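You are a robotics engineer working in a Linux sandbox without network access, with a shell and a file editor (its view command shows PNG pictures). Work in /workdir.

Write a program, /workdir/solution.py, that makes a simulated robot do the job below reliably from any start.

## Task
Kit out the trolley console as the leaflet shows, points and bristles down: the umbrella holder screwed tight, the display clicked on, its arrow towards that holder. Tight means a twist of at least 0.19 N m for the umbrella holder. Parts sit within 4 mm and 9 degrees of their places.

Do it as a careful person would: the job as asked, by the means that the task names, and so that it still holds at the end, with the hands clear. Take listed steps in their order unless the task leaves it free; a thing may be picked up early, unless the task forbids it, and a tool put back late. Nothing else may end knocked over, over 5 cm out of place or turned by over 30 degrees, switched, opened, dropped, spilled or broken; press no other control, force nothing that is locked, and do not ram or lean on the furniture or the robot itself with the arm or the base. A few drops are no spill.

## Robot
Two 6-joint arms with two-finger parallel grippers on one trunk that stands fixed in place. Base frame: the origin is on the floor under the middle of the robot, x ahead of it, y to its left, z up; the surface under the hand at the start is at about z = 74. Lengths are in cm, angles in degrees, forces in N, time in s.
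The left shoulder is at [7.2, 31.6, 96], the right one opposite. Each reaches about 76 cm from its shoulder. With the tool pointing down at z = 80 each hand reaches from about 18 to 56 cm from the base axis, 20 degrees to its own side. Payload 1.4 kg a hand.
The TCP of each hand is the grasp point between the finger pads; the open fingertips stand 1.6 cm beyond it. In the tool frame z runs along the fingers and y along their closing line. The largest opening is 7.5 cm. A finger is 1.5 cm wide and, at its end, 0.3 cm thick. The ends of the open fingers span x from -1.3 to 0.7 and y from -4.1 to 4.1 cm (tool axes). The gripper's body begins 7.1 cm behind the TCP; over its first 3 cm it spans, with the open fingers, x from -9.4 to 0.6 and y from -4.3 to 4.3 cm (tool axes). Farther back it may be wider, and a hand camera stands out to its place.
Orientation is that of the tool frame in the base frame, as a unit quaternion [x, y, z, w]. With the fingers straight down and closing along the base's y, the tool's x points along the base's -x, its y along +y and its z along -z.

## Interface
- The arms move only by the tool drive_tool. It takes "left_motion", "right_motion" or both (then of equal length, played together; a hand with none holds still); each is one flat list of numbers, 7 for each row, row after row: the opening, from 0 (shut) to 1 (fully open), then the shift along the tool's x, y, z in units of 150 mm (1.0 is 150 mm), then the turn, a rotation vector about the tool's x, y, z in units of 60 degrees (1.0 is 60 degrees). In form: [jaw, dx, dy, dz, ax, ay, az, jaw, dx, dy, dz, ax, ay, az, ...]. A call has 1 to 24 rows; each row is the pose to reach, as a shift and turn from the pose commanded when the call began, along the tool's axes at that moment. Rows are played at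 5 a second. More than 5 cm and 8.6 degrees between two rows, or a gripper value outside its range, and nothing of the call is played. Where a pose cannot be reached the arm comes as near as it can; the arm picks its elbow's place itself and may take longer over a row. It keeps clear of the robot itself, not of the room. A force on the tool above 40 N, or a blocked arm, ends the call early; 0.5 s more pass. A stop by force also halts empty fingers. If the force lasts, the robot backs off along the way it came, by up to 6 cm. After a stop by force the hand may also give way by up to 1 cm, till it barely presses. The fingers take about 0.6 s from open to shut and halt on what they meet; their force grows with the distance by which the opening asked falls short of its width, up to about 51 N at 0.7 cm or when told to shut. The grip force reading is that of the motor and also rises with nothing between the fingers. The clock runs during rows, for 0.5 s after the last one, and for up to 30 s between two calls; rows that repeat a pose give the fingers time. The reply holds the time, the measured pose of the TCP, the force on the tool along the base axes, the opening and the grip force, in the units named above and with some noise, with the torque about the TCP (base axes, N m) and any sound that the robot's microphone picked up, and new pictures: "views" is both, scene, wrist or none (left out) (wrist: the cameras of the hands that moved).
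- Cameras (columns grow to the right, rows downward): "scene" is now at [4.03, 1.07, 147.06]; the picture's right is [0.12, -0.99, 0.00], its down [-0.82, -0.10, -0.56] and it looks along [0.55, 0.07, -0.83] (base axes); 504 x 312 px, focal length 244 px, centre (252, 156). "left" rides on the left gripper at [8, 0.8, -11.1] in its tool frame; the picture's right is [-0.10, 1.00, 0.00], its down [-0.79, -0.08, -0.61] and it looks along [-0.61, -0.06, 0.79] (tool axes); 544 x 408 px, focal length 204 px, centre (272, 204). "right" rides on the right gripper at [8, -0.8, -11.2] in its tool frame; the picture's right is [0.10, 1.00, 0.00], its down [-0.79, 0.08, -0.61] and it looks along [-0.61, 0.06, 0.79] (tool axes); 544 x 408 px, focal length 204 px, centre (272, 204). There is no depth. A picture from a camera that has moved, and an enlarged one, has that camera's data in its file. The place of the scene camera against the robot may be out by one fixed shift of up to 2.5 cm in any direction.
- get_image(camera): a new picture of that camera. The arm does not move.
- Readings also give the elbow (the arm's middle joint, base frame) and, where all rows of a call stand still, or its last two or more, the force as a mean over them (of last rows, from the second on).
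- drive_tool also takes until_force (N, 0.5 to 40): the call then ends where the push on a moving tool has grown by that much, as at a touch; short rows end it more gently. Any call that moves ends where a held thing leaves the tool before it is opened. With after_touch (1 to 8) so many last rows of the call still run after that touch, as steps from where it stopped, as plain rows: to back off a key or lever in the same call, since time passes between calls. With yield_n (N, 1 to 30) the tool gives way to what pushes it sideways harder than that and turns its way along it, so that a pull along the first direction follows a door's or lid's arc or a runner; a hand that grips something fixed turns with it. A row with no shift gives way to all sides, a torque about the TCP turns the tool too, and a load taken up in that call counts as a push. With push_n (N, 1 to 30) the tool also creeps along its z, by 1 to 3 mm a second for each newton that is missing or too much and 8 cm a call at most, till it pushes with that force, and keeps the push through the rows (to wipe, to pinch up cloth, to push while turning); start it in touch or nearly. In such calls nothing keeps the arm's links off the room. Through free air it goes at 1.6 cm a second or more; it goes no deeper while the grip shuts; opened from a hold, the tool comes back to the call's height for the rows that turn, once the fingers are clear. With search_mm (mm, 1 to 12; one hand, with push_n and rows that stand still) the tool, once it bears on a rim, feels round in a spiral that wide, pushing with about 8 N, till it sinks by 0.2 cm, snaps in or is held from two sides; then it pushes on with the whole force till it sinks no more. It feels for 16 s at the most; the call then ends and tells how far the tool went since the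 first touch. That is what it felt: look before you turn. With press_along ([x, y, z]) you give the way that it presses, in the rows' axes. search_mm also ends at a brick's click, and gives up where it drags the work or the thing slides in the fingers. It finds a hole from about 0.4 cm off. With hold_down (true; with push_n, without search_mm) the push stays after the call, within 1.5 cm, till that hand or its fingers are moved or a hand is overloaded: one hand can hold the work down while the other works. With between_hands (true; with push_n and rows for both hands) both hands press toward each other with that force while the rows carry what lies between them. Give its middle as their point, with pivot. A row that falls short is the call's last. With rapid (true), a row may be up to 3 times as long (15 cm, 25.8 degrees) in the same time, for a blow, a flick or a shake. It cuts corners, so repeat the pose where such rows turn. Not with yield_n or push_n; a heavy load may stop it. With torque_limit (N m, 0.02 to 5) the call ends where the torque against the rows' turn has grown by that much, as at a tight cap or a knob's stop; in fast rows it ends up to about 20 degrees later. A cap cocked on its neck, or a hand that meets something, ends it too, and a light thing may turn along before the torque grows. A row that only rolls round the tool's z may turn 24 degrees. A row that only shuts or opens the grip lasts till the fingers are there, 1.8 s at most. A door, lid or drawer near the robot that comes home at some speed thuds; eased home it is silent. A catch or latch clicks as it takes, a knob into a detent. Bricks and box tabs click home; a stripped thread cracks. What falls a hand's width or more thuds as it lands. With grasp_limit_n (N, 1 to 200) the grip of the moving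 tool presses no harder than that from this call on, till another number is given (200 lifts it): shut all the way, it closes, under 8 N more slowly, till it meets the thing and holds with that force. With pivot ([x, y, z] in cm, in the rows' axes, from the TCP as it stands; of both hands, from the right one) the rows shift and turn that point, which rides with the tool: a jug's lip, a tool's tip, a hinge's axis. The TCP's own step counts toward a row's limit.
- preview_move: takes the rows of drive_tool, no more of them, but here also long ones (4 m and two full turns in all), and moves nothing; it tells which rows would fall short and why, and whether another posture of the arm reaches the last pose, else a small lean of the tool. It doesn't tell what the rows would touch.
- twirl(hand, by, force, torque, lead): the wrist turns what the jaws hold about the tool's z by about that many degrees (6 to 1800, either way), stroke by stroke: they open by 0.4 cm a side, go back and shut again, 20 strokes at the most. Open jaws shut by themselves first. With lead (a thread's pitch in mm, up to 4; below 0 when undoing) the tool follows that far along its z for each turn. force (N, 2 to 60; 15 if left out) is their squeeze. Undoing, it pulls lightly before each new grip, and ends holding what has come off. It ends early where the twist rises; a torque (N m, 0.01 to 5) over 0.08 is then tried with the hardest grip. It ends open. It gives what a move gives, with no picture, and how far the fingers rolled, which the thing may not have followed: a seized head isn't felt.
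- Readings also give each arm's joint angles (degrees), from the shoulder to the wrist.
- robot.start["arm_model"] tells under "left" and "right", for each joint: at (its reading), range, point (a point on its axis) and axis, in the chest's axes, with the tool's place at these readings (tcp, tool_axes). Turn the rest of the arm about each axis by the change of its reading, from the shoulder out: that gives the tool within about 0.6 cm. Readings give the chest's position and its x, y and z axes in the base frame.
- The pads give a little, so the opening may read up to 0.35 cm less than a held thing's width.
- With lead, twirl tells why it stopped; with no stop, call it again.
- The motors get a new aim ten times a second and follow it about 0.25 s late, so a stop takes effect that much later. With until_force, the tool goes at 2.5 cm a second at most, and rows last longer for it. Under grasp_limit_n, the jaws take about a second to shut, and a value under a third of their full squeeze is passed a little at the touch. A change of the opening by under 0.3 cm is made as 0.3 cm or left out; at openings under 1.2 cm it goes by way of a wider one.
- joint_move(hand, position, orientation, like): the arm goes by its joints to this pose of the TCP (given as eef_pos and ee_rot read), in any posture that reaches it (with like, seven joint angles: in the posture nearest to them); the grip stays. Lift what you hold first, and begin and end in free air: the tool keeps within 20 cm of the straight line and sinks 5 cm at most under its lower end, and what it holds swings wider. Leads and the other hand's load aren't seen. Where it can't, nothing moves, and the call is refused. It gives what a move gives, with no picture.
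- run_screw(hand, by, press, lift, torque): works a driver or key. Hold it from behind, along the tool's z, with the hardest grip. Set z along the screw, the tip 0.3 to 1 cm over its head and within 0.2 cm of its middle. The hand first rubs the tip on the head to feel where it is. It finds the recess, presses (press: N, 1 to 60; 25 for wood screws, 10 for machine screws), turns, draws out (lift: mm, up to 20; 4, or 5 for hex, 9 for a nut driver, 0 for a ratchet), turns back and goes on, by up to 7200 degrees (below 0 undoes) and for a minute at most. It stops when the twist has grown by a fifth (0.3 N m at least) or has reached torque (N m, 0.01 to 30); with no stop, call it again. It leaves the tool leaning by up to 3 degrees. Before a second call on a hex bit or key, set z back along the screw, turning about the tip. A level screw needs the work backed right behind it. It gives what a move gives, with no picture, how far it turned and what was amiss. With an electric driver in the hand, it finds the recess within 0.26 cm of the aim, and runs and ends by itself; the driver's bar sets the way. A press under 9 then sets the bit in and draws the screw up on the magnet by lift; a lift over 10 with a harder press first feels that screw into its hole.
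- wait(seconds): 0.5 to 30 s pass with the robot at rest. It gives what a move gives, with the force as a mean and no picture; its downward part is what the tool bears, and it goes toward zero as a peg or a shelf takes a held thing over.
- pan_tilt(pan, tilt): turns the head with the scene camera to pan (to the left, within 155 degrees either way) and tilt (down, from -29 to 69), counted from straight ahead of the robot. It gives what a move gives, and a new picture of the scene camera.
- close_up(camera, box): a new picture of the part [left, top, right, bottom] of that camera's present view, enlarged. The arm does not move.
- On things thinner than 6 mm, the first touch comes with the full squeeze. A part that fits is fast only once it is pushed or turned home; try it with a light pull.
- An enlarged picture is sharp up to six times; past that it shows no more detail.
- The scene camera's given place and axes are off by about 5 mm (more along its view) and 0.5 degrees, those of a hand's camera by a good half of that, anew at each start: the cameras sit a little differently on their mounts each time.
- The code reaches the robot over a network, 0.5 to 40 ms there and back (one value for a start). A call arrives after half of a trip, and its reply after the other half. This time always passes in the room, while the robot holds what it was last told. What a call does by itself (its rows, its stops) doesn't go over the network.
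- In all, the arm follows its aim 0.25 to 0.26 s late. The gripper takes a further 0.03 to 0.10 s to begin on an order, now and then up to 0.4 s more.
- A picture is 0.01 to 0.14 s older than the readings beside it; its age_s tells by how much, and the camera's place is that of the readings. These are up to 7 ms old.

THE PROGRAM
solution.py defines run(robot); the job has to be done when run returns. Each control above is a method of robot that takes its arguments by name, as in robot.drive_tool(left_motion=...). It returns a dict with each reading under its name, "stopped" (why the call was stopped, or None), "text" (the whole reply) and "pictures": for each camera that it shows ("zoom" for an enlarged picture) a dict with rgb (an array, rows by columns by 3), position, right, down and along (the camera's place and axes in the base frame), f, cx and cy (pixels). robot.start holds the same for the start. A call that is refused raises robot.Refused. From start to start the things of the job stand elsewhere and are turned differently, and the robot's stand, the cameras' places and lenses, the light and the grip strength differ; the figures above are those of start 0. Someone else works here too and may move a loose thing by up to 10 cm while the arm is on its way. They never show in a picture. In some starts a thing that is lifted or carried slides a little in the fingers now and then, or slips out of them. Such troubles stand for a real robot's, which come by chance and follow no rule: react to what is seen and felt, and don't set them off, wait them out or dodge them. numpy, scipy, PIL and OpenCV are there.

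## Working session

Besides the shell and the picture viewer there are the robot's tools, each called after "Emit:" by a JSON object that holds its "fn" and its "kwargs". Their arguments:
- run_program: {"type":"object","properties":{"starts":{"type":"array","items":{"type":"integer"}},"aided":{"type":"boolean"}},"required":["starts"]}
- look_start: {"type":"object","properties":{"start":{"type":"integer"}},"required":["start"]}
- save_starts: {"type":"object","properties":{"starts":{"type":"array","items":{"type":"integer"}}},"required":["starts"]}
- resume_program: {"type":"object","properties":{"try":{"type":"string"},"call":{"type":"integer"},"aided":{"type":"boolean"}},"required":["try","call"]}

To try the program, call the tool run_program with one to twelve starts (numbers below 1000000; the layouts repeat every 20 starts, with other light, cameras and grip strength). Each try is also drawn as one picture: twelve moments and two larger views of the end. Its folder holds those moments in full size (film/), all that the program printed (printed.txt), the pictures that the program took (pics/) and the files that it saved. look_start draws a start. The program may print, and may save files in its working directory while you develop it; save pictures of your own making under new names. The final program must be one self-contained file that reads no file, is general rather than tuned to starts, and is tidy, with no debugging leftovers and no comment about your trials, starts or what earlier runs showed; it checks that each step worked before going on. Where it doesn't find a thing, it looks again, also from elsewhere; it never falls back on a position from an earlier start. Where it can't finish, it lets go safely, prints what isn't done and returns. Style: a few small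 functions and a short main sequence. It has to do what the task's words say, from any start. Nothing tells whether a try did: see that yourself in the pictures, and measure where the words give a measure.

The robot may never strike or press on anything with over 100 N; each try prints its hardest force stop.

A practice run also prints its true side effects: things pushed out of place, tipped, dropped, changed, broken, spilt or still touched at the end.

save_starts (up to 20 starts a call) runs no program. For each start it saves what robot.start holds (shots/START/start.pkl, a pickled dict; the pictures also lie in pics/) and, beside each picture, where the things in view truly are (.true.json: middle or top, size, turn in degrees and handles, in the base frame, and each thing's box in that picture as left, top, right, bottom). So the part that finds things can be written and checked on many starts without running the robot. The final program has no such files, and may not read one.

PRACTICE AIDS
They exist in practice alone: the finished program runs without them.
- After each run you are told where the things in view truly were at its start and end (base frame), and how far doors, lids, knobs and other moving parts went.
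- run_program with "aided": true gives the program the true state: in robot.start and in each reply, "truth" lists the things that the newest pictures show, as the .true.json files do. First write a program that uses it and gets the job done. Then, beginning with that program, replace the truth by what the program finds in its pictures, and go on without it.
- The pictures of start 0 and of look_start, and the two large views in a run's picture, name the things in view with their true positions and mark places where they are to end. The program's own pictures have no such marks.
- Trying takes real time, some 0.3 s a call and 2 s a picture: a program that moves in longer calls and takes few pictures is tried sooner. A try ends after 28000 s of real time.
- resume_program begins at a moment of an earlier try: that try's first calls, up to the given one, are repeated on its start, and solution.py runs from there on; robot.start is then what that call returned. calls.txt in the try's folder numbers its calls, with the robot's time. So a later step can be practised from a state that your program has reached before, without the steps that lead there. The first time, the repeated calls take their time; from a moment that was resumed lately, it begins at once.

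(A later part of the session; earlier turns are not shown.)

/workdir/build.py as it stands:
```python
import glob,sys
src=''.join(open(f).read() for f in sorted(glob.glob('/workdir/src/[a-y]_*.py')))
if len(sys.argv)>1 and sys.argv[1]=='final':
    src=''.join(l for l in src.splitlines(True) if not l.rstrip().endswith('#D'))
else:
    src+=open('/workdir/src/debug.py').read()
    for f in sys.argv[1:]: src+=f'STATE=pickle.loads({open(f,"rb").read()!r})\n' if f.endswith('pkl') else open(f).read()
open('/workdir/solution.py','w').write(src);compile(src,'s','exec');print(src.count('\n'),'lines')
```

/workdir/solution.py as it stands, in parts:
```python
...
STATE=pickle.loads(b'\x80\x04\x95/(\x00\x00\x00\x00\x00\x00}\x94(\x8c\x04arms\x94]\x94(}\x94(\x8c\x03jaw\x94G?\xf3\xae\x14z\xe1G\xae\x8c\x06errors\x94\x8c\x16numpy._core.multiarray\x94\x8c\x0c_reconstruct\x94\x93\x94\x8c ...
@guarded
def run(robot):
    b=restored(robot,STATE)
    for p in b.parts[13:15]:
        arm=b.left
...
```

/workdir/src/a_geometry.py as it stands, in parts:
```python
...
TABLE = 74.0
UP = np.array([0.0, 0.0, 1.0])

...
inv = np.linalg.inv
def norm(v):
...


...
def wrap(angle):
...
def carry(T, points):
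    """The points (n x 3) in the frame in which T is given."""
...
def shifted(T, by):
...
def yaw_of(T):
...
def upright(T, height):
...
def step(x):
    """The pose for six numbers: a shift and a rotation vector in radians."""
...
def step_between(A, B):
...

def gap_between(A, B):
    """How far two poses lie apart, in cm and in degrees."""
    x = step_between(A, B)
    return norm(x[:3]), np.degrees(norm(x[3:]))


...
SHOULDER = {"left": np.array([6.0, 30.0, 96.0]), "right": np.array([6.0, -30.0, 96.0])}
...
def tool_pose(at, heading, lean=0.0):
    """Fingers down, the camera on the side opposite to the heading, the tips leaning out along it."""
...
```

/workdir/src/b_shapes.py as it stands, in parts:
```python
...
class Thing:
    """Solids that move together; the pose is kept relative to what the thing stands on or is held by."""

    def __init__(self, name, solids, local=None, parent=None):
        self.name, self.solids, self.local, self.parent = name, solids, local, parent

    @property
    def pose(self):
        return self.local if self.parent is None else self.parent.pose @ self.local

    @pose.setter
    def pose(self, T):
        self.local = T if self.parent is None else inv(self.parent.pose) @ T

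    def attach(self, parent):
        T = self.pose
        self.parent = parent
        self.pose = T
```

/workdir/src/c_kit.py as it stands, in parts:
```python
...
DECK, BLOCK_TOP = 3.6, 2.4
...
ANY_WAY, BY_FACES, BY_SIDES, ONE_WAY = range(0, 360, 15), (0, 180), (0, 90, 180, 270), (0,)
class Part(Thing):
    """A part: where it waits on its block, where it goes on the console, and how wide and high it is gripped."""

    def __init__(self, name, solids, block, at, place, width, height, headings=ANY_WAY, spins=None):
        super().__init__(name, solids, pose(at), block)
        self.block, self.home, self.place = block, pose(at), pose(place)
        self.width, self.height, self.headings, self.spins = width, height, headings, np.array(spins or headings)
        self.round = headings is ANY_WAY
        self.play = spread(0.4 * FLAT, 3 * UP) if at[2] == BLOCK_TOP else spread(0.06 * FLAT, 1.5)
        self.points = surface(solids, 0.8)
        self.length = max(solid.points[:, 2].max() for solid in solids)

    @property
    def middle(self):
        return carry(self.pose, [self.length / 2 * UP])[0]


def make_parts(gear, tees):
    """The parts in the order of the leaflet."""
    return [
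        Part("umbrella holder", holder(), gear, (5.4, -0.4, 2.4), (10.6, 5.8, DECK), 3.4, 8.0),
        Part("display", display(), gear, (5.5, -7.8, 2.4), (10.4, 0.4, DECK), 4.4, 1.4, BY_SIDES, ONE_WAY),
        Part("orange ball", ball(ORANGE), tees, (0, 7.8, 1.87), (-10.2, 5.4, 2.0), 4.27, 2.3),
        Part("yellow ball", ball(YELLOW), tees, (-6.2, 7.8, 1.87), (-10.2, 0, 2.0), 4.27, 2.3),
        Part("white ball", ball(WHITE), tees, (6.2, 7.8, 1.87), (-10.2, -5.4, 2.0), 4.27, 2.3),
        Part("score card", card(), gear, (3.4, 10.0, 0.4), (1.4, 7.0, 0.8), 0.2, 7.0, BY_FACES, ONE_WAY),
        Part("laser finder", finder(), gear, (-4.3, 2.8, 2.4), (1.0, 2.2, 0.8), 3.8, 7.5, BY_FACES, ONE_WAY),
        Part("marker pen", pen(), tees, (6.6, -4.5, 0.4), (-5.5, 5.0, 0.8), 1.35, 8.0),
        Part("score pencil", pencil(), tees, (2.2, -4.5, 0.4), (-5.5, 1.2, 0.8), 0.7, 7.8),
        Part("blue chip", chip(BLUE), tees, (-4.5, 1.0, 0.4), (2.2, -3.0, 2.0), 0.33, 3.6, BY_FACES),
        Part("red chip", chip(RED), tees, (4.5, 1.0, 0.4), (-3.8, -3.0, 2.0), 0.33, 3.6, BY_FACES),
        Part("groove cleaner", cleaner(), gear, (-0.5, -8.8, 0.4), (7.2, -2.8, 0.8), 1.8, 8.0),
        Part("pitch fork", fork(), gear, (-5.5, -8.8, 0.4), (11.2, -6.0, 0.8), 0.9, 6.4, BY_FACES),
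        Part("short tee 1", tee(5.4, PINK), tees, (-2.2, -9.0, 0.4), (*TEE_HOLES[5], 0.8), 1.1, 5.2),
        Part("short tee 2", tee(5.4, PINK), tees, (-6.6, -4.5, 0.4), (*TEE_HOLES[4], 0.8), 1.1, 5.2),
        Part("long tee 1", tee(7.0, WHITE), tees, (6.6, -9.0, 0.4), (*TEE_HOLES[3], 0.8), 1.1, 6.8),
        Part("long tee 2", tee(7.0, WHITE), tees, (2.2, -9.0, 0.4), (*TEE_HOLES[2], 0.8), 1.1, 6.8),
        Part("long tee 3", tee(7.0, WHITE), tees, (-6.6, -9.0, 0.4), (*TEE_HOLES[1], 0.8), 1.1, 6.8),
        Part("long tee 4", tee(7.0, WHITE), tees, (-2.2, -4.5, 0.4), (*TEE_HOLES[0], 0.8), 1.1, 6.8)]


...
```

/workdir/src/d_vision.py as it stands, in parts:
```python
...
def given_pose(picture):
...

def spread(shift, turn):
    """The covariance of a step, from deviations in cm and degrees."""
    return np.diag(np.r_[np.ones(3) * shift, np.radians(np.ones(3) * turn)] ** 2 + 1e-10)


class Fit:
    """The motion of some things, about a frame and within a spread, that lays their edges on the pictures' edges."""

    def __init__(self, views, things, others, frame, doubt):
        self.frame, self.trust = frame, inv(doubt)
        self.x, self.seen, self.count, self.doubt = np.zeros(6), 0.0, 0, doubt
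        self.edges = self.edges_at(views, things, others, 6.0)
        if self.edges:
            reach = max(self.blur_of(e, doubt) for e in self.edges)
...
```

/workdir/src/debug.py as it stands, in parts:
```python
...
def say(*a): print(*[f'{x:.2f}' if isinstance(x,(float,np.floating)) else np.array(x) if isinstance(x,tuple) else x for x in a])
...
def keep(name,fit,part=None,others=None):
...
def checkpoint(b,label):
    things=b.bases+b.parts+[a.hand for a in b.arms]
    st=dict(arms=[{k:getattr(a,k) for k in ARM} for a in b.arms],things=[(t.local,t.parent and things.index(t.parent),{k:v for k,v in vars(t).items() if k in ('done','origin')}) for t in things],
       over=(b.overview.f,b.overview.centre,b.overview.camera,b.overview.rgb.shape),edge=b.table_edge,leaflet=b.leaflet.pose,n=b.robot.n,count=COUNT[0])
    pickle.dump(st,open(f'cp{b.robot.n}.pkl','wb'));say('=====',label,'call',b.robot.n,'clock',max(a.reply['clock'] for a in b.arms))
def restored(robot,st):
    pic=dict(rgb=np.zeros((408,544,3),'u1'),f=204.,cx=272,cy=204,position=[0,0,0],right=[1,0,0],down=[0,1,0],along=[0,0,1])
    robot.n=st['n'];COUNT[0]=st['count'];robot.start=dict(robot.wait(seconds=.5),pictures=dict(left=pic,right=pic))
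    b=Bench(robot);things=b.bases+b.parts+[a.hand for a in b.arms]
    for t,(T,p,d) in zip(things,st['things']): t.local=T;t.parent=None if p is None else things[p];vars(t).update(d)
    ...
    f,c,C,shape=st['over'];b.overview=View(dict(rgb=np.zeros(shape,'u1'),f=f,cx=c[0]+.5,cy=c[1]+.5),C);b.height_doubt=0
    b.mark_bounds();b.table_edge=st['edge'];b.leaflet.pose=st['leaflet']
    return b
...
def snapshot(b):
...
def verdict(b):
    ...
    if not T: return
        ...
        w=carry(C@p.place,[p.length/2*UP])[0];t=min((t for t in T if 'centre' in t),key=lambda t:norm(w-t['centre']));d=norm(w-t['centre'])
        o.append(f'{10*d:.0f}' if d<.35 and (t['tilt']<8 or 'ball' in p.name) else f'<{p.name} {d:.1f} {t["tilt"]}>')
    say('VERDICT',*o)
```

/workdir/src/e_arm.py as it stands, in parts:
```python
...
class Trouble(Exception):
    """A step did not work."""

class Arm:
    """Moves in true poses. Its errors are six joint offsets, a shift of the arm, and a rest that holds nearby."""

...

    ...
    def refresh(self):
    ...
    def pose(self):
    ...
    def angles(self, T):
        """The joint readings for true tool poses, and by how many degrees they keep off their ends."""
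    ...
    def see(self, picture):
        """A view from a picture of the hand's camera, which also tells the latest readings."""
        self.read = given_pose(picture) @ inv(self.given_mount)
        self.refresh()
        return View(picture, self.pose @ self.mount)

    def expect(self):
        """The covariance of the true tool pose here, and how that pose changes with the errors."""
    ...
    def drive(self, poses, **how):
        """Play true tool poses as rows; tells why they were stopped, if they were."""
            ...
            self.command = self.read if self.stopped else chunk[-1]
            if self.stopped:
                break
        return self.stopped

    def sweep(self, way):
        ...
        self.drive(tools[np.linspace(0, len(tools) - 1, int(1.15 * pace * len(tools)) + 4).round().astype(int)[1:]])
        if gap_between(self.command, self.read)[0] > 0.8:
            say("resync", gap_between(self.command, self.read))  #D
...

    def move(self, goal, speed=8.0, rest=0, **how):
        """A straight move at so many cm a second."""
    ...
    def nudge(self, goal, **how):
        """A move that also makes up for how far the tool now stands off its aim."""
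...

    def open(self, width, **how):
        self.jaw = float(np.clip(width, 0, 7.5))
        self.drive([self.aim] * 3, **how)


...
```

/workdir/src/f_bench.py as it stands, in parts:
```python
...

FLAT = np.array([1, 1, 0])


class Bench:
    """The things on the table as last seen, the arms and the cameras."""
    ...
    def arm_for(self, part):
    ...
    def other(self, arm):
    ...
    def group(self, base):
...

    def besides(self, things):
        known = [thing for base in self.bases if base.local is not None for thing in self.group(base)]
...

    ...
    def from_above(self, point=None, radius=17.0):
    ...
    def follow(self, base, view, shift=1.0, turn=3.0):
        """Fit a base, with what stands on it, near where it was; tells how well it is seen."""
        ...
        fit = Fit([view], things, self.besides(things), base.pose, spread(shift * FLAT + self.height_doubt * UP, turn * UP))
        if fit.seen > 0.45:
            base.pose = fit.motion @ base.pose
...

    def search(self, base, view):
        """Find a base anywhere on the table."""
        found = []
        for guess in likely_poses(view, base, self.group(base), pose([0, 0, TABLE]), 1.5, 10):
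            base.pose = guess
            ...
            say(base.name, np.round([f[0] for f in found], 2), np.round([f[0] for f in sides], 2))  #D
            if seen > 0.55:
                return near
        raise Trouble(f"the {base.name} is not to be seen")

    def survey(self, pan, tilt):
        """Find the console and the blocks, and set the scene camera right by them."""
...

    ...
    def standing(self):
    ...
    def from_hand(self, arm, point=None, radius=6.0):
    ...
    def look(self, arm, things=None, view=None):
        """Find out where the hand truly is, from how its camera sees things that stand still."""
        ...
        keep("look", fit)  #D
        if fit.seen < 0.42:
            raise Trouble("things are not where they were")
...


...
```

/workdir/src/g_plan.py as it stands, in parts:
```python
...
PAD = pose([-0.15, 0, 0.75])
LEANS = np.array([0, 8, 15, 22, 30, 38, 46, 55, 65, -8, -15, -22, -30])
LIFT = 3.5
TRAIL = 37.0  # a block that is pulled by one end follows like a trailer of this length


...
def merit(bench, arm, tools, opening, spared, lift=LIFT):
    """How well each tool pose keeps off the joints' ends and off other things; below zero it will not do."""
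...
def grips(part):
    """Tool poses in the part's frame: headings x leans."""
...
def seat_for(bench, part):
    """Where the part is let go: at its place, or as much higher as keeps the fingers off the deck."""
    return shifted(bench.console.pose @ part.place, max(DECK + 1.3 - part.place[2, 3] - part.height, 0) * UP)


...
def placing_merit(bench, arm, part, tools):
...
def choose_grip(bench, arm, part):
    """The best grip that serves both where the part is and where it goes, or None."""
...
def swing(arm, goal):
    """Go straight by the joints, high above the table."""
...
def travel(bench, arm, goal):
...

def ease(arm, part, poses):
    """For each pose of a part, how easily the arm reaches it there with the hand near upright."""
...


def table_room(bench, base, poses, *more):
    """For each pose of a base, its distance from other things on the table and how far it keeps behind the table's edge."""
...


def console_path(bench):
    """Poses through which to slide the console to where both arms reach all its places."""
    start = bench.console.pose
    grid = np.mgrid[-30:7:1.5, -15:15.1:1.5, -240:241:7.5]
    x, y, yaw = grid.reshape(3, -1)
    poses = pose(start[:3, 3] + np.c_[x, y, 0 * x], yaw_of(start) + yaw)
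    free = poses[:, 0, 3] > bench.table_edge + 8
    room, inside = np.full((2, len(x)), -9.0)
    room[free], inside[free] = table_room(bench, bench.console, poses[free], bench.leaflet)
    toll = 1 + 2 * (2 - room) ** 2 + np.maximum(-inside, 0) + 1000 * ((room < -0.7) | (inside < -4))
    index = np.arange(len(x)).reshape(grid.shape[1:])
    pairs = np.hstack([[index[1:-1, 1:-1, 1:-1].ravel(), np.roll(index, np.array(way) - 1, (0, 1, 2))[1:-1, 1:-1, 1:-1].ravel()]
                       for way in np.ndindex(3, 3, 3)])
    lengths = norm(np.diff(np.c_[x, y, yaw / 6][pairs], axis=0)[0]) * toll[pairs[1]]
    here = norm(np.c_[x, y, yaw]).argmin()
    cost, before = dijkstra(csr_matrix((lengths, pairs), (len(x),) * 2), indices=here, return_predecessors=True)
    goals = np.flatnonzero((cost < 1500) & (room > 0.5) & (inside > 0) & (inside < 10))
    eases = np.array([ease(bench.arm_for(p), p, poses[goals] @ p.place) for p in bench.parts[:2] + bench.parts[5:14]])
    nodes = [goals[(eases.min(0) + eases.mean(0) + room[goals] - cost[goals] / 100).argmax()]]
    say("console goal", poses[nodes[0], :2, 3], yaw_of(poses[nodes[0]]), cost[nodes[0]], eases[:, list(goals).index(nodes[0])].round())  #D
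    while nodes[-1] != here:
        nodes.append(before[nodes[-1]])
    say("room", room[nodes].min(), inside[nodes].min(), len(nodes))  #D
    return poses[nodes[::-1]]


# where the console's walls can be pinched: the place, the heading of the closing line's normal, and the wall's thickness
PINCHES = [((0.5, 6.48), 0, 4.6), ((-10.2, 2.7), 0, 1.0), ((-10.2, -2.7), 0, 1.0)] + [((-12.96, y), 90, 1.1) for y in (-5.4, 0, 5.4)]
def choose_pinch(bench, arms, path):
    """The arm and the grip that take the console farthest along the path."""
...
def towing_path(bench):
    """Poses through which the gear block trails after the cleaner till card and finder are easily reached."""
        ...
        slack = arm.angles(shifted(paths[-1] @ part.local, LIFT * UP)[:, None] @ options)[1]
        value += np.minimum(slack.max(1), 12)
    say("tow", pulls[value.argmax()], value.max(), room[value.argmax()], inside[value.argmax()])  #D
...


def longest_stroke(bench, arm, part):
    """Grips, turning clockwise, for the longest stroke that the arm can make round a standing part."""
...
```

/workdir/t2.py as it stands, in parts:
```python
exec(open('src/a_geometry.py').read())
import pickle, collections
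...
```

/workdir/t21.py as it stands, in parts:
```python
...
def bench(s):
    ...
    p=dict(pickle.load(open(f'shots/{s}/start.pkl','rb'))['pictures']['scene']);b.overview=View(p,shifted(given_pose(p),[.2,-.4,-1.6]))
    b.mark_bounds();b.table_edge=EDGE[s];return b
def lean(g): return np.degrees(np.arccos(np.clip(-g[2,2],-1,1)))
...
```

```bash
cd /workdir && cp -r src src_v19 && python3 - <<'E'
import re
def sub(f,a,b):
    s=open('src/'+f).read();assert s.count(a)==1,(f,a,s.count(a));open('src/'+f,'w').write(s.replace(a,b))
def cut(f,a,b,new):
    s=open('src/'+f).read();i=s.index(a);j=s.index(b,i) if b else len(s);open('src/'+f,'w').write(s[:i]+new+s[j:])
open('ed.py','w').write('''def sub(f,a,b):
    s=open('/workdir/src/'+f).read();assert s.count(a)==1,(f,a,s.count(a));open('/workdir/src/'+f,'w').write(s.replace(a,b))
def cut(f,a,b,new):
    s=open('/workdir/src/'+f).read();i=s.index(a);j=s.index(b,i) if b else len(s);open('/workdir/src/'+f,'w').write(s[:i]+new+s[j:])
''')
# arm: keep the record of the command in step with the readings
cut('e_arm.py',"        if gap_between(self.command, self.read)[0] > 0.8:","        if self.stopped:\n            raise","")
sub('e_arm.py','''        self.read = given_pose(picture) @ inv(self.given_mount)
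        self.refresh()
''','''        self.read = given_pose(picture) @ inv(self.given_mount)
        if abs(self.force[2]) < 4:  # a free arm rests near its command, the record of which stops put out of step
            self.command = self.command @ step(0.33 * step_between(self.command, self.read))
        self.refresh()
''')
sub('e_arm.py','''        self.drive([self.aim] * 3, **how)
''','''        self.drive([self.aim] * 3)

    def holds(self, part):
        return part.width / 8 < self.opening < part.width + 0.3
''')
sub('e_arm.py','def open(self, width, **how):','def open(self, width):')
# kit
s=open('src/c_kit.py').read()
s=s.replace("1.1, 5.2)","1.1, 4.9)").replace("1.1, 6.8)","1.1, 6.5)").replace("0.33, 3.6, BY","0.33, 3.4, BY").replace("4.4, 1.4, BY","4.4, 1.3, BY")
s=s.replace("spread(0.06 * FLAT, 1.5)","spread(0.06 * FLAT, 2.5)")
open('src/c_kit.py','w').write(s)
sub('f_bench.py',"if fit.seen > 0.45:","if fit.seen > 0.4:")
sub('f_bench.py',"if seen > 0.55:","if seen > 0.44:")
sub('f_bench.py',"if fit.seen < 0.42:","if fit.seen < 0.38:")
sub('f_bench.py',"        found = []\n","        found, before = [], base.local\n")
sub('f_bench.py',"        raise Trouble(f\"the {base.name} is not","        base.local = before\n        raise Trouble(f\"the {base.name} is not")
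# console goal
cut('g_plan.py',"def ease(","def table_room","")
cut('g_plan.py',"def console_path(","# where the console's walls",'''def console_path(bench):
    """Poses through which to slide the console to where both arms best reach all its places."""
    start, (best_x, best_y, best_yaw) = bench.console.pose, EASY_REACH
    grid = np.mgrid[-6:36:1.5, -27:27:1.5, -195:196:7.5]
    x, y, yaw = grid.reshape(3, -1)
    poses = pose(np.c_[x, y, 0 * x] + [max(best_x, bench.table_edge + 10), best_y, TABLE], best_yaw + yaw)
    free = poses[:, 0, 3] > bench.table_edge + 8
    room, inside = np.full((2, len(x)), -9.0)
    room[free], inside[free] = table_room(bench, bench.console, poses[free], bench.leaflet)
    toll = 1 + 2 * (2 - room) ** 2 + np.maximum(-inside, 0) + 1000 * ((room < -0.7) | (inside < -4))
    index = np.arange(len(x)).reshape(grid.shape[1:])
    pairs = np.hstack([[index[1:-1, 1:-1, 1:-1].ravel(), np.roll(index, np.array(way) - 1, (0, 1, 2))[1:-1, 1:-1, 1:-1].ravel()]
                       for way in np.ndindex(3, 3, 3)])
    lengths = norm(np.diff(np.c_[x, y, yaw / 6][pairs], axis=0)[0]) * toll[pairs[1]]
    here = (norm(poses[:, :3, 3] - start[:3, 3]) + abs(wrap(yaw_of(start) - best_yaw) - yaw)).argmin()
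    cost, before = dijkstra(csr_matrix((lengths, pairs), (len(x),) * 2), indices=here, return_predecessors=True)
    flaws = norm(np.c_[x, y, yaw / 4]) - 0.8 * room + cost / 100 + 100 * ((room < 0.5) | (inside < 0))
    nodes = [flaws.argmin()]
    while nodes[-1] != here:
        nodes.append(before[nodes[-1]])
    say("console goal", poses[nodes[0], :2, 3], yaw_of(poses[nodes[0]]), cost[nodes[0]], room[nodes].min(), inside[nodes].min(), len(nodes))  #D
    return np.array([start, *poses[nodes[-2::-1]]])


''')
sub('g_plan.py',"LIFT = 3.5\n","LIFT = 3.5\nEASY_REACH = 40.5, -3.0, -95.0  # x, y and yaw of the console that suit both arms' joints best\n")
sub('g_plan.py',"slack.max(1), 12)","slack.max(1, initial=-99), 12)")
E
cat > src/h_steps.py <<'E'


# ---------------------------------------------------------------- getting ready

def rest(bench, arm):
    """Take an arm out of the way; one that holds a part keeps it over where it took it."""
    goal = shifted(arm.took_at, (LIFT + 3) * UP) if arm.held else arm.rest_pose
    if gap_between(arm.aim, goal)[0] > 2:
        travel(bench, arm, goal)


def calibrate(bench, arm):
    """Learn where the hand's camera sits, from the fingers in its picture, and how the arm's readings err."""
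    inward = -1 if arm is bench.left else 1
    views = []
    for y, heading, lean in ((0, -20, 15), (15, 60, 25)):
        swing(arm, tool_pose(SHOULDER[arm.side] + [34, y * inward, 1], heading * inward, lean))
        views.append(bench.look(arm))
    for view in views:
        view.camera = arm.pose @ arm.mount
    fit = Fit(views, [arm.hand], [], view.camera, spread([0.3, 0.3, 0.55], 0.3))
    keep("fingers", fit)  #D
    arm.mount = inv(fit.motion @ arm.pose) @ view.camera
    arm.doubt[6:9, 6:9] += 0.3 * np.eye(3)
    bench.look(arm)
    rest(bench, arm)


def refind(bench, base):
    """Look where a base stands now."""
    seen = bench.follow(base, bench.from_above(base.pose[:3, 3] + 3 * UP), 1.5, 5)
    say("  refind", base.name, seen, base.pose[:2, 3], yaw_of(base.pose))  #D
    if seen < 0.44:
        bench.search(base, bench.from_above())


def reach(bench, arm, thing, grip, opening, over):
    """Bring the open fingers down round a thing, looking on the way."""
    arm.jaw = min(opening, 7.5)
    travel(bench, arm, shifted(thing.pose @ grip, over * UP))
    things = bench.group(thing)
    fit = Fit([bench.look(arm)], things, bench.besides(things), thing.pose, thing.play)
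    keep("waiting " + thing.name, fit)  #D
    if fit.seen < 0.35:
        raise Missing(thing)
    thing.pose = fit.motion @ thing.pose
    goal = thing.pose @ grip
    for height in (over - 1, 0):
        for _ in range(4):
            arm.move(shifted(goal, height * UP), speed=4)
            if arm.force[2] > 10:
                raise Trouble(f"the fingers do not get round the {thing.name}")
            if not height or gap_between(arm.pose, goal)[0] > 0.22:
                bench.look(arm, bench.ground(thing))
            say(" reach", height, step_between(goal, arm.pose) * [1, 1, 1, 57, 57, 57], arm.force)  #D
            if gap_between(arm.pose, goal)[0] < 0.22:
                break


def drag(bench, arm, base, path, opening):
    """Grip a base and slide it through poses; the soft arm is told to go as much farther as it lags."""
    grip = inv(base.pose) @ arm.pose
    arm.open(0)
    for goal in [*path[1:], path[-1]]:
        arm.nudge(goal @ grip, speed=5)
        base.pose = upright(arm.pose @ inv(grip), TABLE)
        say(" drag", step_between(goal, arm.pose @ inv(grip)) * [1, 1, 1, 57, 57, 57], gap_between(arm.pose, arm.aim), arm.force, arm.moment, arm.opening, arm.reply["stopped"])  #D
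        if gap_between(arm.pose, arm.aim)[0] > 7:
            break
    arm.move(base.pose @ grip)
    arm.open(opening)
    arm.move(shifted(arm.aim, 3 * UP))
    rest(bench, arm)
    for moved in bench.bases:
        refind(bench, moved)


def bring_console_near(bench):
    for _ in range(6):
        path = console_path(bench)
        far, turn = gap_between(path[0], path[-1])
        if far < 1.7 and turn < 5:
            return
        arm, grip, width, count = choose_pinch(bench, bench.arms, path)
        say("pinch", arm.side, width, count, len(path))  #D
        reach(bench, arm, bench.console, grip, width + 1.8, 4)
        drag(bench, arm, bench.console, path[:count], width + 1.5)


def tow(bench, path):
    """Slide the gear block by the cleaner that sticks in it."""
    arm, handle = bench.right, bench.cleaner
    options = shifted(grips(handle)[::2, :7].reshape(-1, 4, 4), -2 * UP)
    value = merit(bench, arm, path[::5] @ handle.local @ options[:, None], 3.0, [handle]).min(1)
    if value.max() < 0:
        raise Trouble("the gear block is out of reach")
    reach(bench, arm, handle, options[value.argmax()], 3.0, 5.5)
    drag(bench, arm, bench.gear_block, path, 3.5)


def tow_back(bench):
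    while bench.towed:
        tow(bench, np.array([bench.gear_block.pose, *bench.towed[-1][-2::-1]]))
        bench.towed.pop()


# ---------------------------------------------------------------- taking and placing

GIVE = 0.011  # cm by which the hand gives way to a newton, unseen by the readings
TIGHT = 0.45  # N m as read, which includes the wrist's own friction


def grasp(bench, arm, part, grip):
    reach(bench, arm, part, grip, part.width + 1.0, part.length - part.height + 2.5)
    arm.open(0)
    say("gripped", arm.opening, arm.reply[arm.side + "_grasp_force"])  #D
    measure(bench, arm, part, bench.ground(part))
    part.attach(arm.hand)
    arm.held = part


def pick(bench, arm, part):
    grip = choose_grip(bench, arm, part)
    if grip is None and part in (bench.card, bench.finder) and len(bench.towed) < 2:
        path = towing_path(bench)
        tow(bench, path)
        bench.towed.append(path)
        grip = choose_grip(bench, arm, part)
    if grip is None:
        raise Trouble(f"the {part.name} is out of reach")
    grasp(bench, arm, part, grip)
    arm.took_at = arm.aim
    arm.move(shifted(arm.aim, LIFT * UP), speed=4)
    say("lifted", arm.opening, arm.force, arm.pose[:3, 3] - arm.aim[:3, 3])  #D


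def two_views(bench, arm, part, ground):
    """Near pictures of a part by the hand's camera and the scene camera, both set right by what stands round it."""
    close = bench.look(arm, ground, bench.from_hand(arm, carry(part.pose, [2 * UP])[0], 9))
    above = bench.from_above(part.middle, 10)
    above.camera = inv(Fit([above], ground, bench.besides(ground), part.pose, spread(0.2, 0.3)).motion) @ above.camera
    return [close, above]


def measure(bench, arm, part, ground):
    """See where the hand is and how the part sits in it: as before, or slid in the fingers."""
    if not arm.holds(part):
        raise Missing(part)
    views, best = two_views(bench, arm, part, ground), None
    for doubt in spread(0.12, 1.5), spread([0.5, 0.15, 0.5], [2, 8, 1.5]), spread([1, 0.15, 1], [2, 20, 1.5]):
        if best is None or best.seen < 0.8:
            fit = Fit(views, [part], bench.besides([part]), arm.pose @ PAD, doubt)
            if best and fit.seen > best.seen + 0.05: say("   SLID", best.seen, fit.seen, fit.x * [1, 1, 1, 57, 57, 57])  #D
            best = fit if best is None or fit.seen > best.seen + 0.05 else best
    keep(part.name, best, part, bench.besides([part]))  #D
    if best.seen < 0.3:
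        raise Trouble(f"the {part.name} is not seen in the fingers")
    part.pose = best.motion @ part.pose


def hover(bench, arm, part, rim):
    """Bring a part over its place; gives the pose in which to let it go."""
    seats = seat_for(bench, part) @ pose(yaw=part.spins)
    value = placing_merit(bench, arm, part, seats @ inv(part.local))
    seat = seats[value.argmax()]
    say("hover", value.max(), arm.angles(seat @ inv(part.local))[0])  #D
    travel(bench, arm, upright(seat, rim + 2.5) @ inv(part.local))
    bench.look(arm, bench.group(bench.console))
    arm.move(upright(seat, rim + 1.2) @ inv(part.local))
    measure(bench, arm, part, bench.group(bench.console))
    return seat


def sink(arm, part, seat, rim):
    """Lower a held part in short steps, pushing as hard as a tight fit needs; tells whether it got past the rim."""
    height = foot = (arm.aim @ part.local)[2, 3]
    push, part.clicked = 0.0, False
    for _ in range(30):
        height -= 0.3 if foot > rim - 0.5 or push > 18 else np.clip(foot - seat[2, 3] - 0.1, 0.3, 0.7)
        arm.move(upright(seat, height) @ inv(part.local), speed=0.8 if foot > rim - 0.5 else 2)
        push = arm.force[2]
        foot = part.pose[2, 3] + GIVE * push
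        say(" step", step_between(upright(seat, rim), part.pose) * [1, 1, 1, 57, 57, 57], arm.pose[2, 3] - arm.aim[2, 3], arm.force)  #D
        part.clicked = "snap" in str(arm.reply.get("heard"))
        if push > 4.5 and foot > rim - 0.2:
            return False
        if part.clicked or push > 32 or arm.stopped or foot < seat[2, 3] + (0.2 if push < 3 and not part.clips else -0.15):
            break
    if push > 3:
        arm.move(upright(seat, foot) @ inv(part.local))
    return part.clicked if part.clips else foot < seat[2, 3] + 0.35


def insert(bench, part):
    """Take a part and put it into its place; where it bears on the rim, lift it and aim anew."""
    arm, rim = bench.arm_for(part), TABLE + part.rim
    rest(bench, bench.other(arm))
    if arm.held is None:
        pick(bench, arm, part)
    refind(bench, bench.console)
    seat = hover(bench, arm, part, rim)
    for peck in range(14):
        aim = shifted(seat, 0.055 * np.sqrt(max(peck - 1, 0)) * np.array([np.cos(2.4 * peck), np.sin(2.4 * peck), 0]))
        arm.move(upright(aim, rim + 0.3) @ inv(part.local), speed=3)
        measure(bench, arm, part, bench.group(bench.console))
        arm.move(upright(aim, rim + 0.25) @ inv(part.local), speed=1)
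        say(" peck", peck, step_between(seat, aim)[:2])  #D
        if sink(arm, part, aim, rim):
            return release(bench, arm, part)
    raise Trouble(f"the {part.name} does not go in")


def release(bench, arm, part):
    arm.open(part.width + 0.9)
    arm.held, part.parent, part.local = None, bench.console, part.place
    arm.move(shifted(arm.aim, min(part.length - part.height + 2, LIFT) * UP), speed=5)
    views = two_views(bench, arm, part, bench.ground(part))
    fit = Fit(views, [part], bench.besides([part]), part.pose, spread([0.1, 0.1, 0.7], 3))
    keep("seated " + part.name, fit)  #D
    if fit.seen < 0.35:
        raise Missing(part)
    part.pose = fit.motion @ part.pose


def wind_up(arm, part):
    """Turn the gripped holder on by single degrees; tells whether it stands a firm twist."""
    for _ in range(12):
        arm.drive([part.pose @ pose(yaw=-1.2) @ inv(part.pose) @ arm.aim])
        say("  wind", yaw_of(arm.aim), yaw_of(arm.pose), arm.moment)  #D
        if arm.moment[2] > TIGHT:
            return True
    return False


def screw(bench):
    """Turn the holder down its stud, stroke by stroke, while the other hand holds the console."""
    arm, part = bench.right, bench.holder
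    helper, pinch, width, _ = choose_pinch(bench, [bench.left], bench.console.pose[None])
    reach(bench, helper, bench.console, pinch, width + 1.8, 4)
    helper.open(0)
    stroke = longest_stroke(bench, arm, part)
    reach(bench, arm, part, stroke[0], part.width + 1.2, LIFT)
    way = part.pose @ stroke
    for _ in range(600 // len(way)):
        arm.open(0)
        tight = arm.drive(shifted(way, -0.2 * UP), torque_limit=0.3) and wind_up(arm, part)
        say(" turn", arm.stopped, step_between(arm.aim, arm.pose) * [1, 1, 1, 57, 57, 57], arm.force, arm.moment)  #D
        if tight:
            break
        arm.open(part.width + 1.2)
        arm.drive(way[abs(wrap(yaw_of(way) - yaw_of(arm.aim))).argmin()::-1])
    arm.move(arm.pose)
    helper.open(width + 1.5)
    helper.move(shifted(helper.aim, 3 * UP))
    rest(bench, helper)
    release(bench, arm, part)
    if not tight or not part.seated:
        raise Trouble("the umbrella holder does not get tight")


def put(bench, part):
    if part.parent is not bench.console:
        insert(bench, part)
    if part is bench.holder:
        screw(bench)
    if not part.seated:
        print("NOT SEATED", part.name)  #D
E
cat > src/i_main.py <<'E'


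# ---------------------------------------------------------------- the job

def get_ready(bench):
    for arm in bench.arms:
        swing(arm, arm.rest_pose)
    bench.survey(0, 56)
    for arm in bench.arms:
        calibrate(bench, arm)


def recover(bench):
    """After a mishap: take the hands out of the way and look where everything is."""
    for arm in bench.arms:
        arm.move(arm.pose)
        arm.open(0 if arm.held else arm.opening + 1.0)
        if arm.held and not arm.holds(arm.held):
            arm.held.attach(None)
            arm.held.missing, arm.held = True, None
        arm.move(shifted(arm.aim, 2 * UP))
    for arm in bench.arms:
        rest(bench, arm)
    for base in bench.bases:
        refind(bench, base)
    for part in bench.parts:
        if part.missing:
            bench.seek(part)


def persist(bench, task, *things):
    """Do a step; after a mishap, look round and try it again."""
    for attempt in range(4):
        try:
            if attempt:
                recover(bench)
            return task(bench, *things)
        except (Trouble, bench.robot.Refused) as trouble:
            print("Trouble:", trouble)
            snapshot(bench)  #D
    raise Trouble("a step keeps failing")
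E
cat > src/exp1.py <<'E'
@guarded
def run(robot):
    if 'STATE' in globals(): b=restored(robot,STATE)
    else:
        b=Bench(robot)
        persist(b,get_ready)
        persist(b,bring_console_near)
    for p in b.parts:
        if p.parent is b.console: continue
        checkpoint(b,p.name)
        persist(b,put,p)
        if p is b.finder: persist(b,tow_back)
    for o in b.arms: rest(b,o)
    verdict(b)
E
python3 - <<'E'
from ed import *
sub('e_arm.py','''class Arm:
''','''class Missing(Trouble):
    """A thing is not where it was believed to be."""

    def __init__(self, thing):
        super().__init__(f"the {thing.name} is not where it was")
        thing.missing = True


class Arm:
''')
sub('b_shapes.py',"        self.name, self.solids, self.local, self.parent = name, solids, local, parent\n","        self.name, self.solids, self.local, self.parent = name, solids, local, parent\n")
sub('b_shapes.py','''is held by."""

''','''is held by."""

    missing, play = False, spread(0.02 * FLAT, 0.05 * UP)

''')
s=open('src/d_vision.py').read();i=s.index('def spread');j=s.index('class Fit');t=s[i:j];open('src/d_vision.py','w').write(s[:i]+s[j:])
sub('a_geometry.py','def gap_between',t+'def gap_between')
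sub('a_geometry.py','UP = np.array([0.0, 0.0, 1.0])','UP, FLAT = np.array([0.0, 0.0, 1.0]), np.array([1.0, 1.0, 0.0])')
sub('f_bench.py','FLAT = np.array([1, 1, 0])\n\n\n','')
sub('c_kit.py','headings=ANY_WAY, spins=None):','headings=ANY_WAY, spins=None, rim=DECK):')
sub('c_kit.py','        self.round = headings is ANY_WAY\n','        self.rim, self.clips = rim, name == "display"\n')
sub('c_kit.py','DECK), 3.4, 8.0)','DECK), 3.4, 8.0, rim=DECK + 1.25)')
sub('c_kit.py','BY_SIDES, ONE_WAY),','BY_SIDES, ONE_WAY, DECK + 0.58),')
sub('c_kit.py','''

def make_parts''','''
    @property
    def seated(self):
        off = inv(self.place) @ self.local
        middle = [self.length / 2 * UP]
        return norm(carry(off, middle) - middle)[0] < 0.35 and off[2, 2] > np.cos(np.radians(8))


def make_parts''')
sub('g_plan.py','''    return shifted(bench.console.pose @ part.place, max(DECK + 1.3 - part.place[2, 3] - part.height, 0) * UP)''',
'''    thread = 0.5 if part is bench.holder else 0
    return shifted(bench.console.pose @ part.place, max(DECK + 1.3 - part.place[2, 3] - part.height, thread) * UP)''')
sub('f_bench.py','''    def besides(''','''    def ground(self, thing):
        """What stands still round a thing."""
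        if thing in self.bases:
            return self.standing()
        return [t for t in (self.group(thing.parent) if thing.parent else self.standing()) if t is not thing]

    def besides(''')
sub('f_bench.py','''    def survey(''','''    def seek(self, part):
        part.parent, part.local, part.missing = part.block, part.home, False

    def survey(''')
E
sed -i 's/^    b.mark_bounds();b.table_edge=EDGE\[s\];return b/    for a in b.arms: a.read=a.command=a.rest_pose;a.refresh()\n&/' t21.py; rm goals.pkl; time python3 t21.py
```

```text
                                hol dis bal bal bal car fin pen pen chi chi cle for sho sho lon lon lon lon
 0  38   2  -95   44 -25  -61     8  30   8   8   8   8   8  15   8   8   8   8  15   8   8   8   8   8   8 -6.0 -4.0 0.0 18.5 1.3 7.0
 1  46  -3  -95   45 -28  -88     8  30  22  22  22  22   8  22  15   8   8   8  15  15   8   8   8   8   8 -10.0 0.0 0.0 13.0 0.9 -3.7
 2  40   0  -95   45 -28 -113     8  30   8   8   8   8   8   8   8   8   8   8  15   8   8   8   8   8   8
 3  48  -4  -95   47 -28  -96    22  30  22  22  30  30  15  22  15  22   8   8  15  22  15  15   8   8   8 -10.0 10.0 0.0 3.9 0.6 -4.1
 4  43  -4  -95   47 -31  -89     8  30  30  30  30   8   8  15   8   8  30   8  15  15   8   8   8   8   8
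 5  40  -3  -95   46 -29 -103     8  30  30  30  30   8   8   8   8   8  22   8  15   8   8   8   8   8   8
 6  44  -3  -95   45 -33 -100    22  30   8  22   8  15   8  15   8   8   8   8  15  15   8   8   8   8   8 -18.0 -2.0 0.0 15.7 2.0 -2.3
 7  44  -3  -95   51 -33 -118    22  30   8   8  15  38  15  15   8   8   8   8  15  15   8   8   8   8   8 -8.0 6.0 0.0 20.7 2.0 2.3
 8  40  -2  -95   45 -27  -67     8  30   8   8   8   8   8  15   8   8   8   8  15   8   8   8   8   8   8
 9  40  -3  -95   46 -33  -74     8  30  22  30  22   8   8   8   8  15   8   8  15   8   8   8   8   8   8 -4.0 0.0 0.0 22.7 2.0 2.1
10  43  -3  -95   45 -29  -88    30  30  22  15  30   8   8  15   8   8   8   8  15   8   8   8   8   8   8 -16.0 4.0 0.0 18.1 2.0 -0.4
11  43   0  -95   44 -28  -79    30  30  22  22  22  15   8   8   8   8   8   8  15   8   8   8   8   8   8 -20.0 -8.0 0.0 11.4 1.0 -2.7
12  42 -10  -95   44 -43  -87    22  30  22  15  30   0   8  22  15  22  15   8   8  22  22  15   8   8   8 -14.0 0.0 0.0 19.3 2.0 1.9
13  40  -3  -95   46 -32  -76     8  30  15  15  15   8   8   8   8   8   8   8  15   8   8   8   8   8   8
14  40  -9  -95   45 -44  -94     8  30  22  30  22   0   8  15  15  15   8   8  15  22  15   8   8   8   8
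15  47  -3  -95   46 -28  -94    30  30  30  22  30  22  15  22  15  15   8   8  15  15  15   8   8   8   8 -16.0 4.0 0.0 13.4 1.8 -3.8
16  40   2  -88   45 -26  -90     8  30  22  15  22  15   8   8   8   8   8   8  15   8   8   8   8   8   8 -10.0 -4.0 0.0 20.4 1.4 4.7
17  40  -3  -95   43 -35 -111     8  30   8   8   8   8   8   8   8   8   8   8  15   8   8   8   8   8   8
18  42  -3  -95   45 -29  -85     8  30  22  30  22   8   8  15   8   8   8   8  15   8   8   8   8   8   8 -4.0 4.0 0.0 22.1 2.0 0.1
19  43  -3  -95   45 -32  -95    15  30  22  22  22   8   8  15   8   8   8   8  15  15   8   8   8   8   8 -12.0 0.0 0.0 19.4 2.0 -0.6
real	0m58.406s
user	1m20.560s
sys	0m10.463s
```

```bash
cd /workdir && python3 - <<'E'
from ed import *
sub('h_steps.py','''    goal = thing.pose @ grip
    for height in (over - 1, 0):
        for _ in range(4):
            arm.move(shifted(goal, height * UP), speed=4)''','''    for height in (over - 1, 0):
        goal = shifted(thing.pose @ grip, height * UP)
        for _ in range(4):
            arm.move(goal, speed=4)''')
sub('h_steps.py',"part.width + 1.2, LIFT)","part.width + 1.2, 4)")
sub('debug.py',"leaflet=b.leaflet.pose,","leaflet=b.leaflet.pose,towed=b.towed,")
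sub('debug.py',"b.leaflet.pose=st['leaflet']","b.leaflet.pose=st['leaflet'];b.towed=st.get('towed',[])")
sub('debug.py',"        o.append(f'{10*d:.0f}' if d<.35 and (t['tilt']<8 or 'ball' in p.name) else f'<{p.name} {d:.1f} {t[\"tilt\"]}>')","        o.append('?' if d>2.4 else f'{10*d:.0f}' if d<.35 and (t['tilt']<8 or 'ball' in p.name or 'chip' in p.name and abs(t['tilt']-90)<8) else f'<{p.name} {d:.1f} {t[\"tilt\"]}>')")
E
cat > sm <<'E'
#!/bin/bash
# sm RUN: troubles per start
for d in /workdir/runs/$1_*; do echo "## $(basename $d) pecks $(awk '/^=====/{if(s)printf "%d ",n;n=0;s=1} /^ peck/{n++} END{print n}' $d/printed.txt) $(grep -c 'heard: snap' $d/printed.txt)snap $(grep -c SLID $d/printed.txt)slid $(grep ^real $d/printed.txt | cut -c1-9)"; awk '/^=====/{p=$2" "$3" "$4} /^ *\[[0-9]+\]/{n=$1} /Trouble|FAILED|NOT SEATED|TRUTH|VERDICT|Error|done/||(/TEXT/&&!/torque grew|snap/){print substr(p,1,14), n, substr($0,1,'${W:-130}')}' $d/printed.txt | sed 's/  */ /g' | head -${N:-8}; done
E
python3 build.py src/exp1.py
```

```text
1435 lines
```

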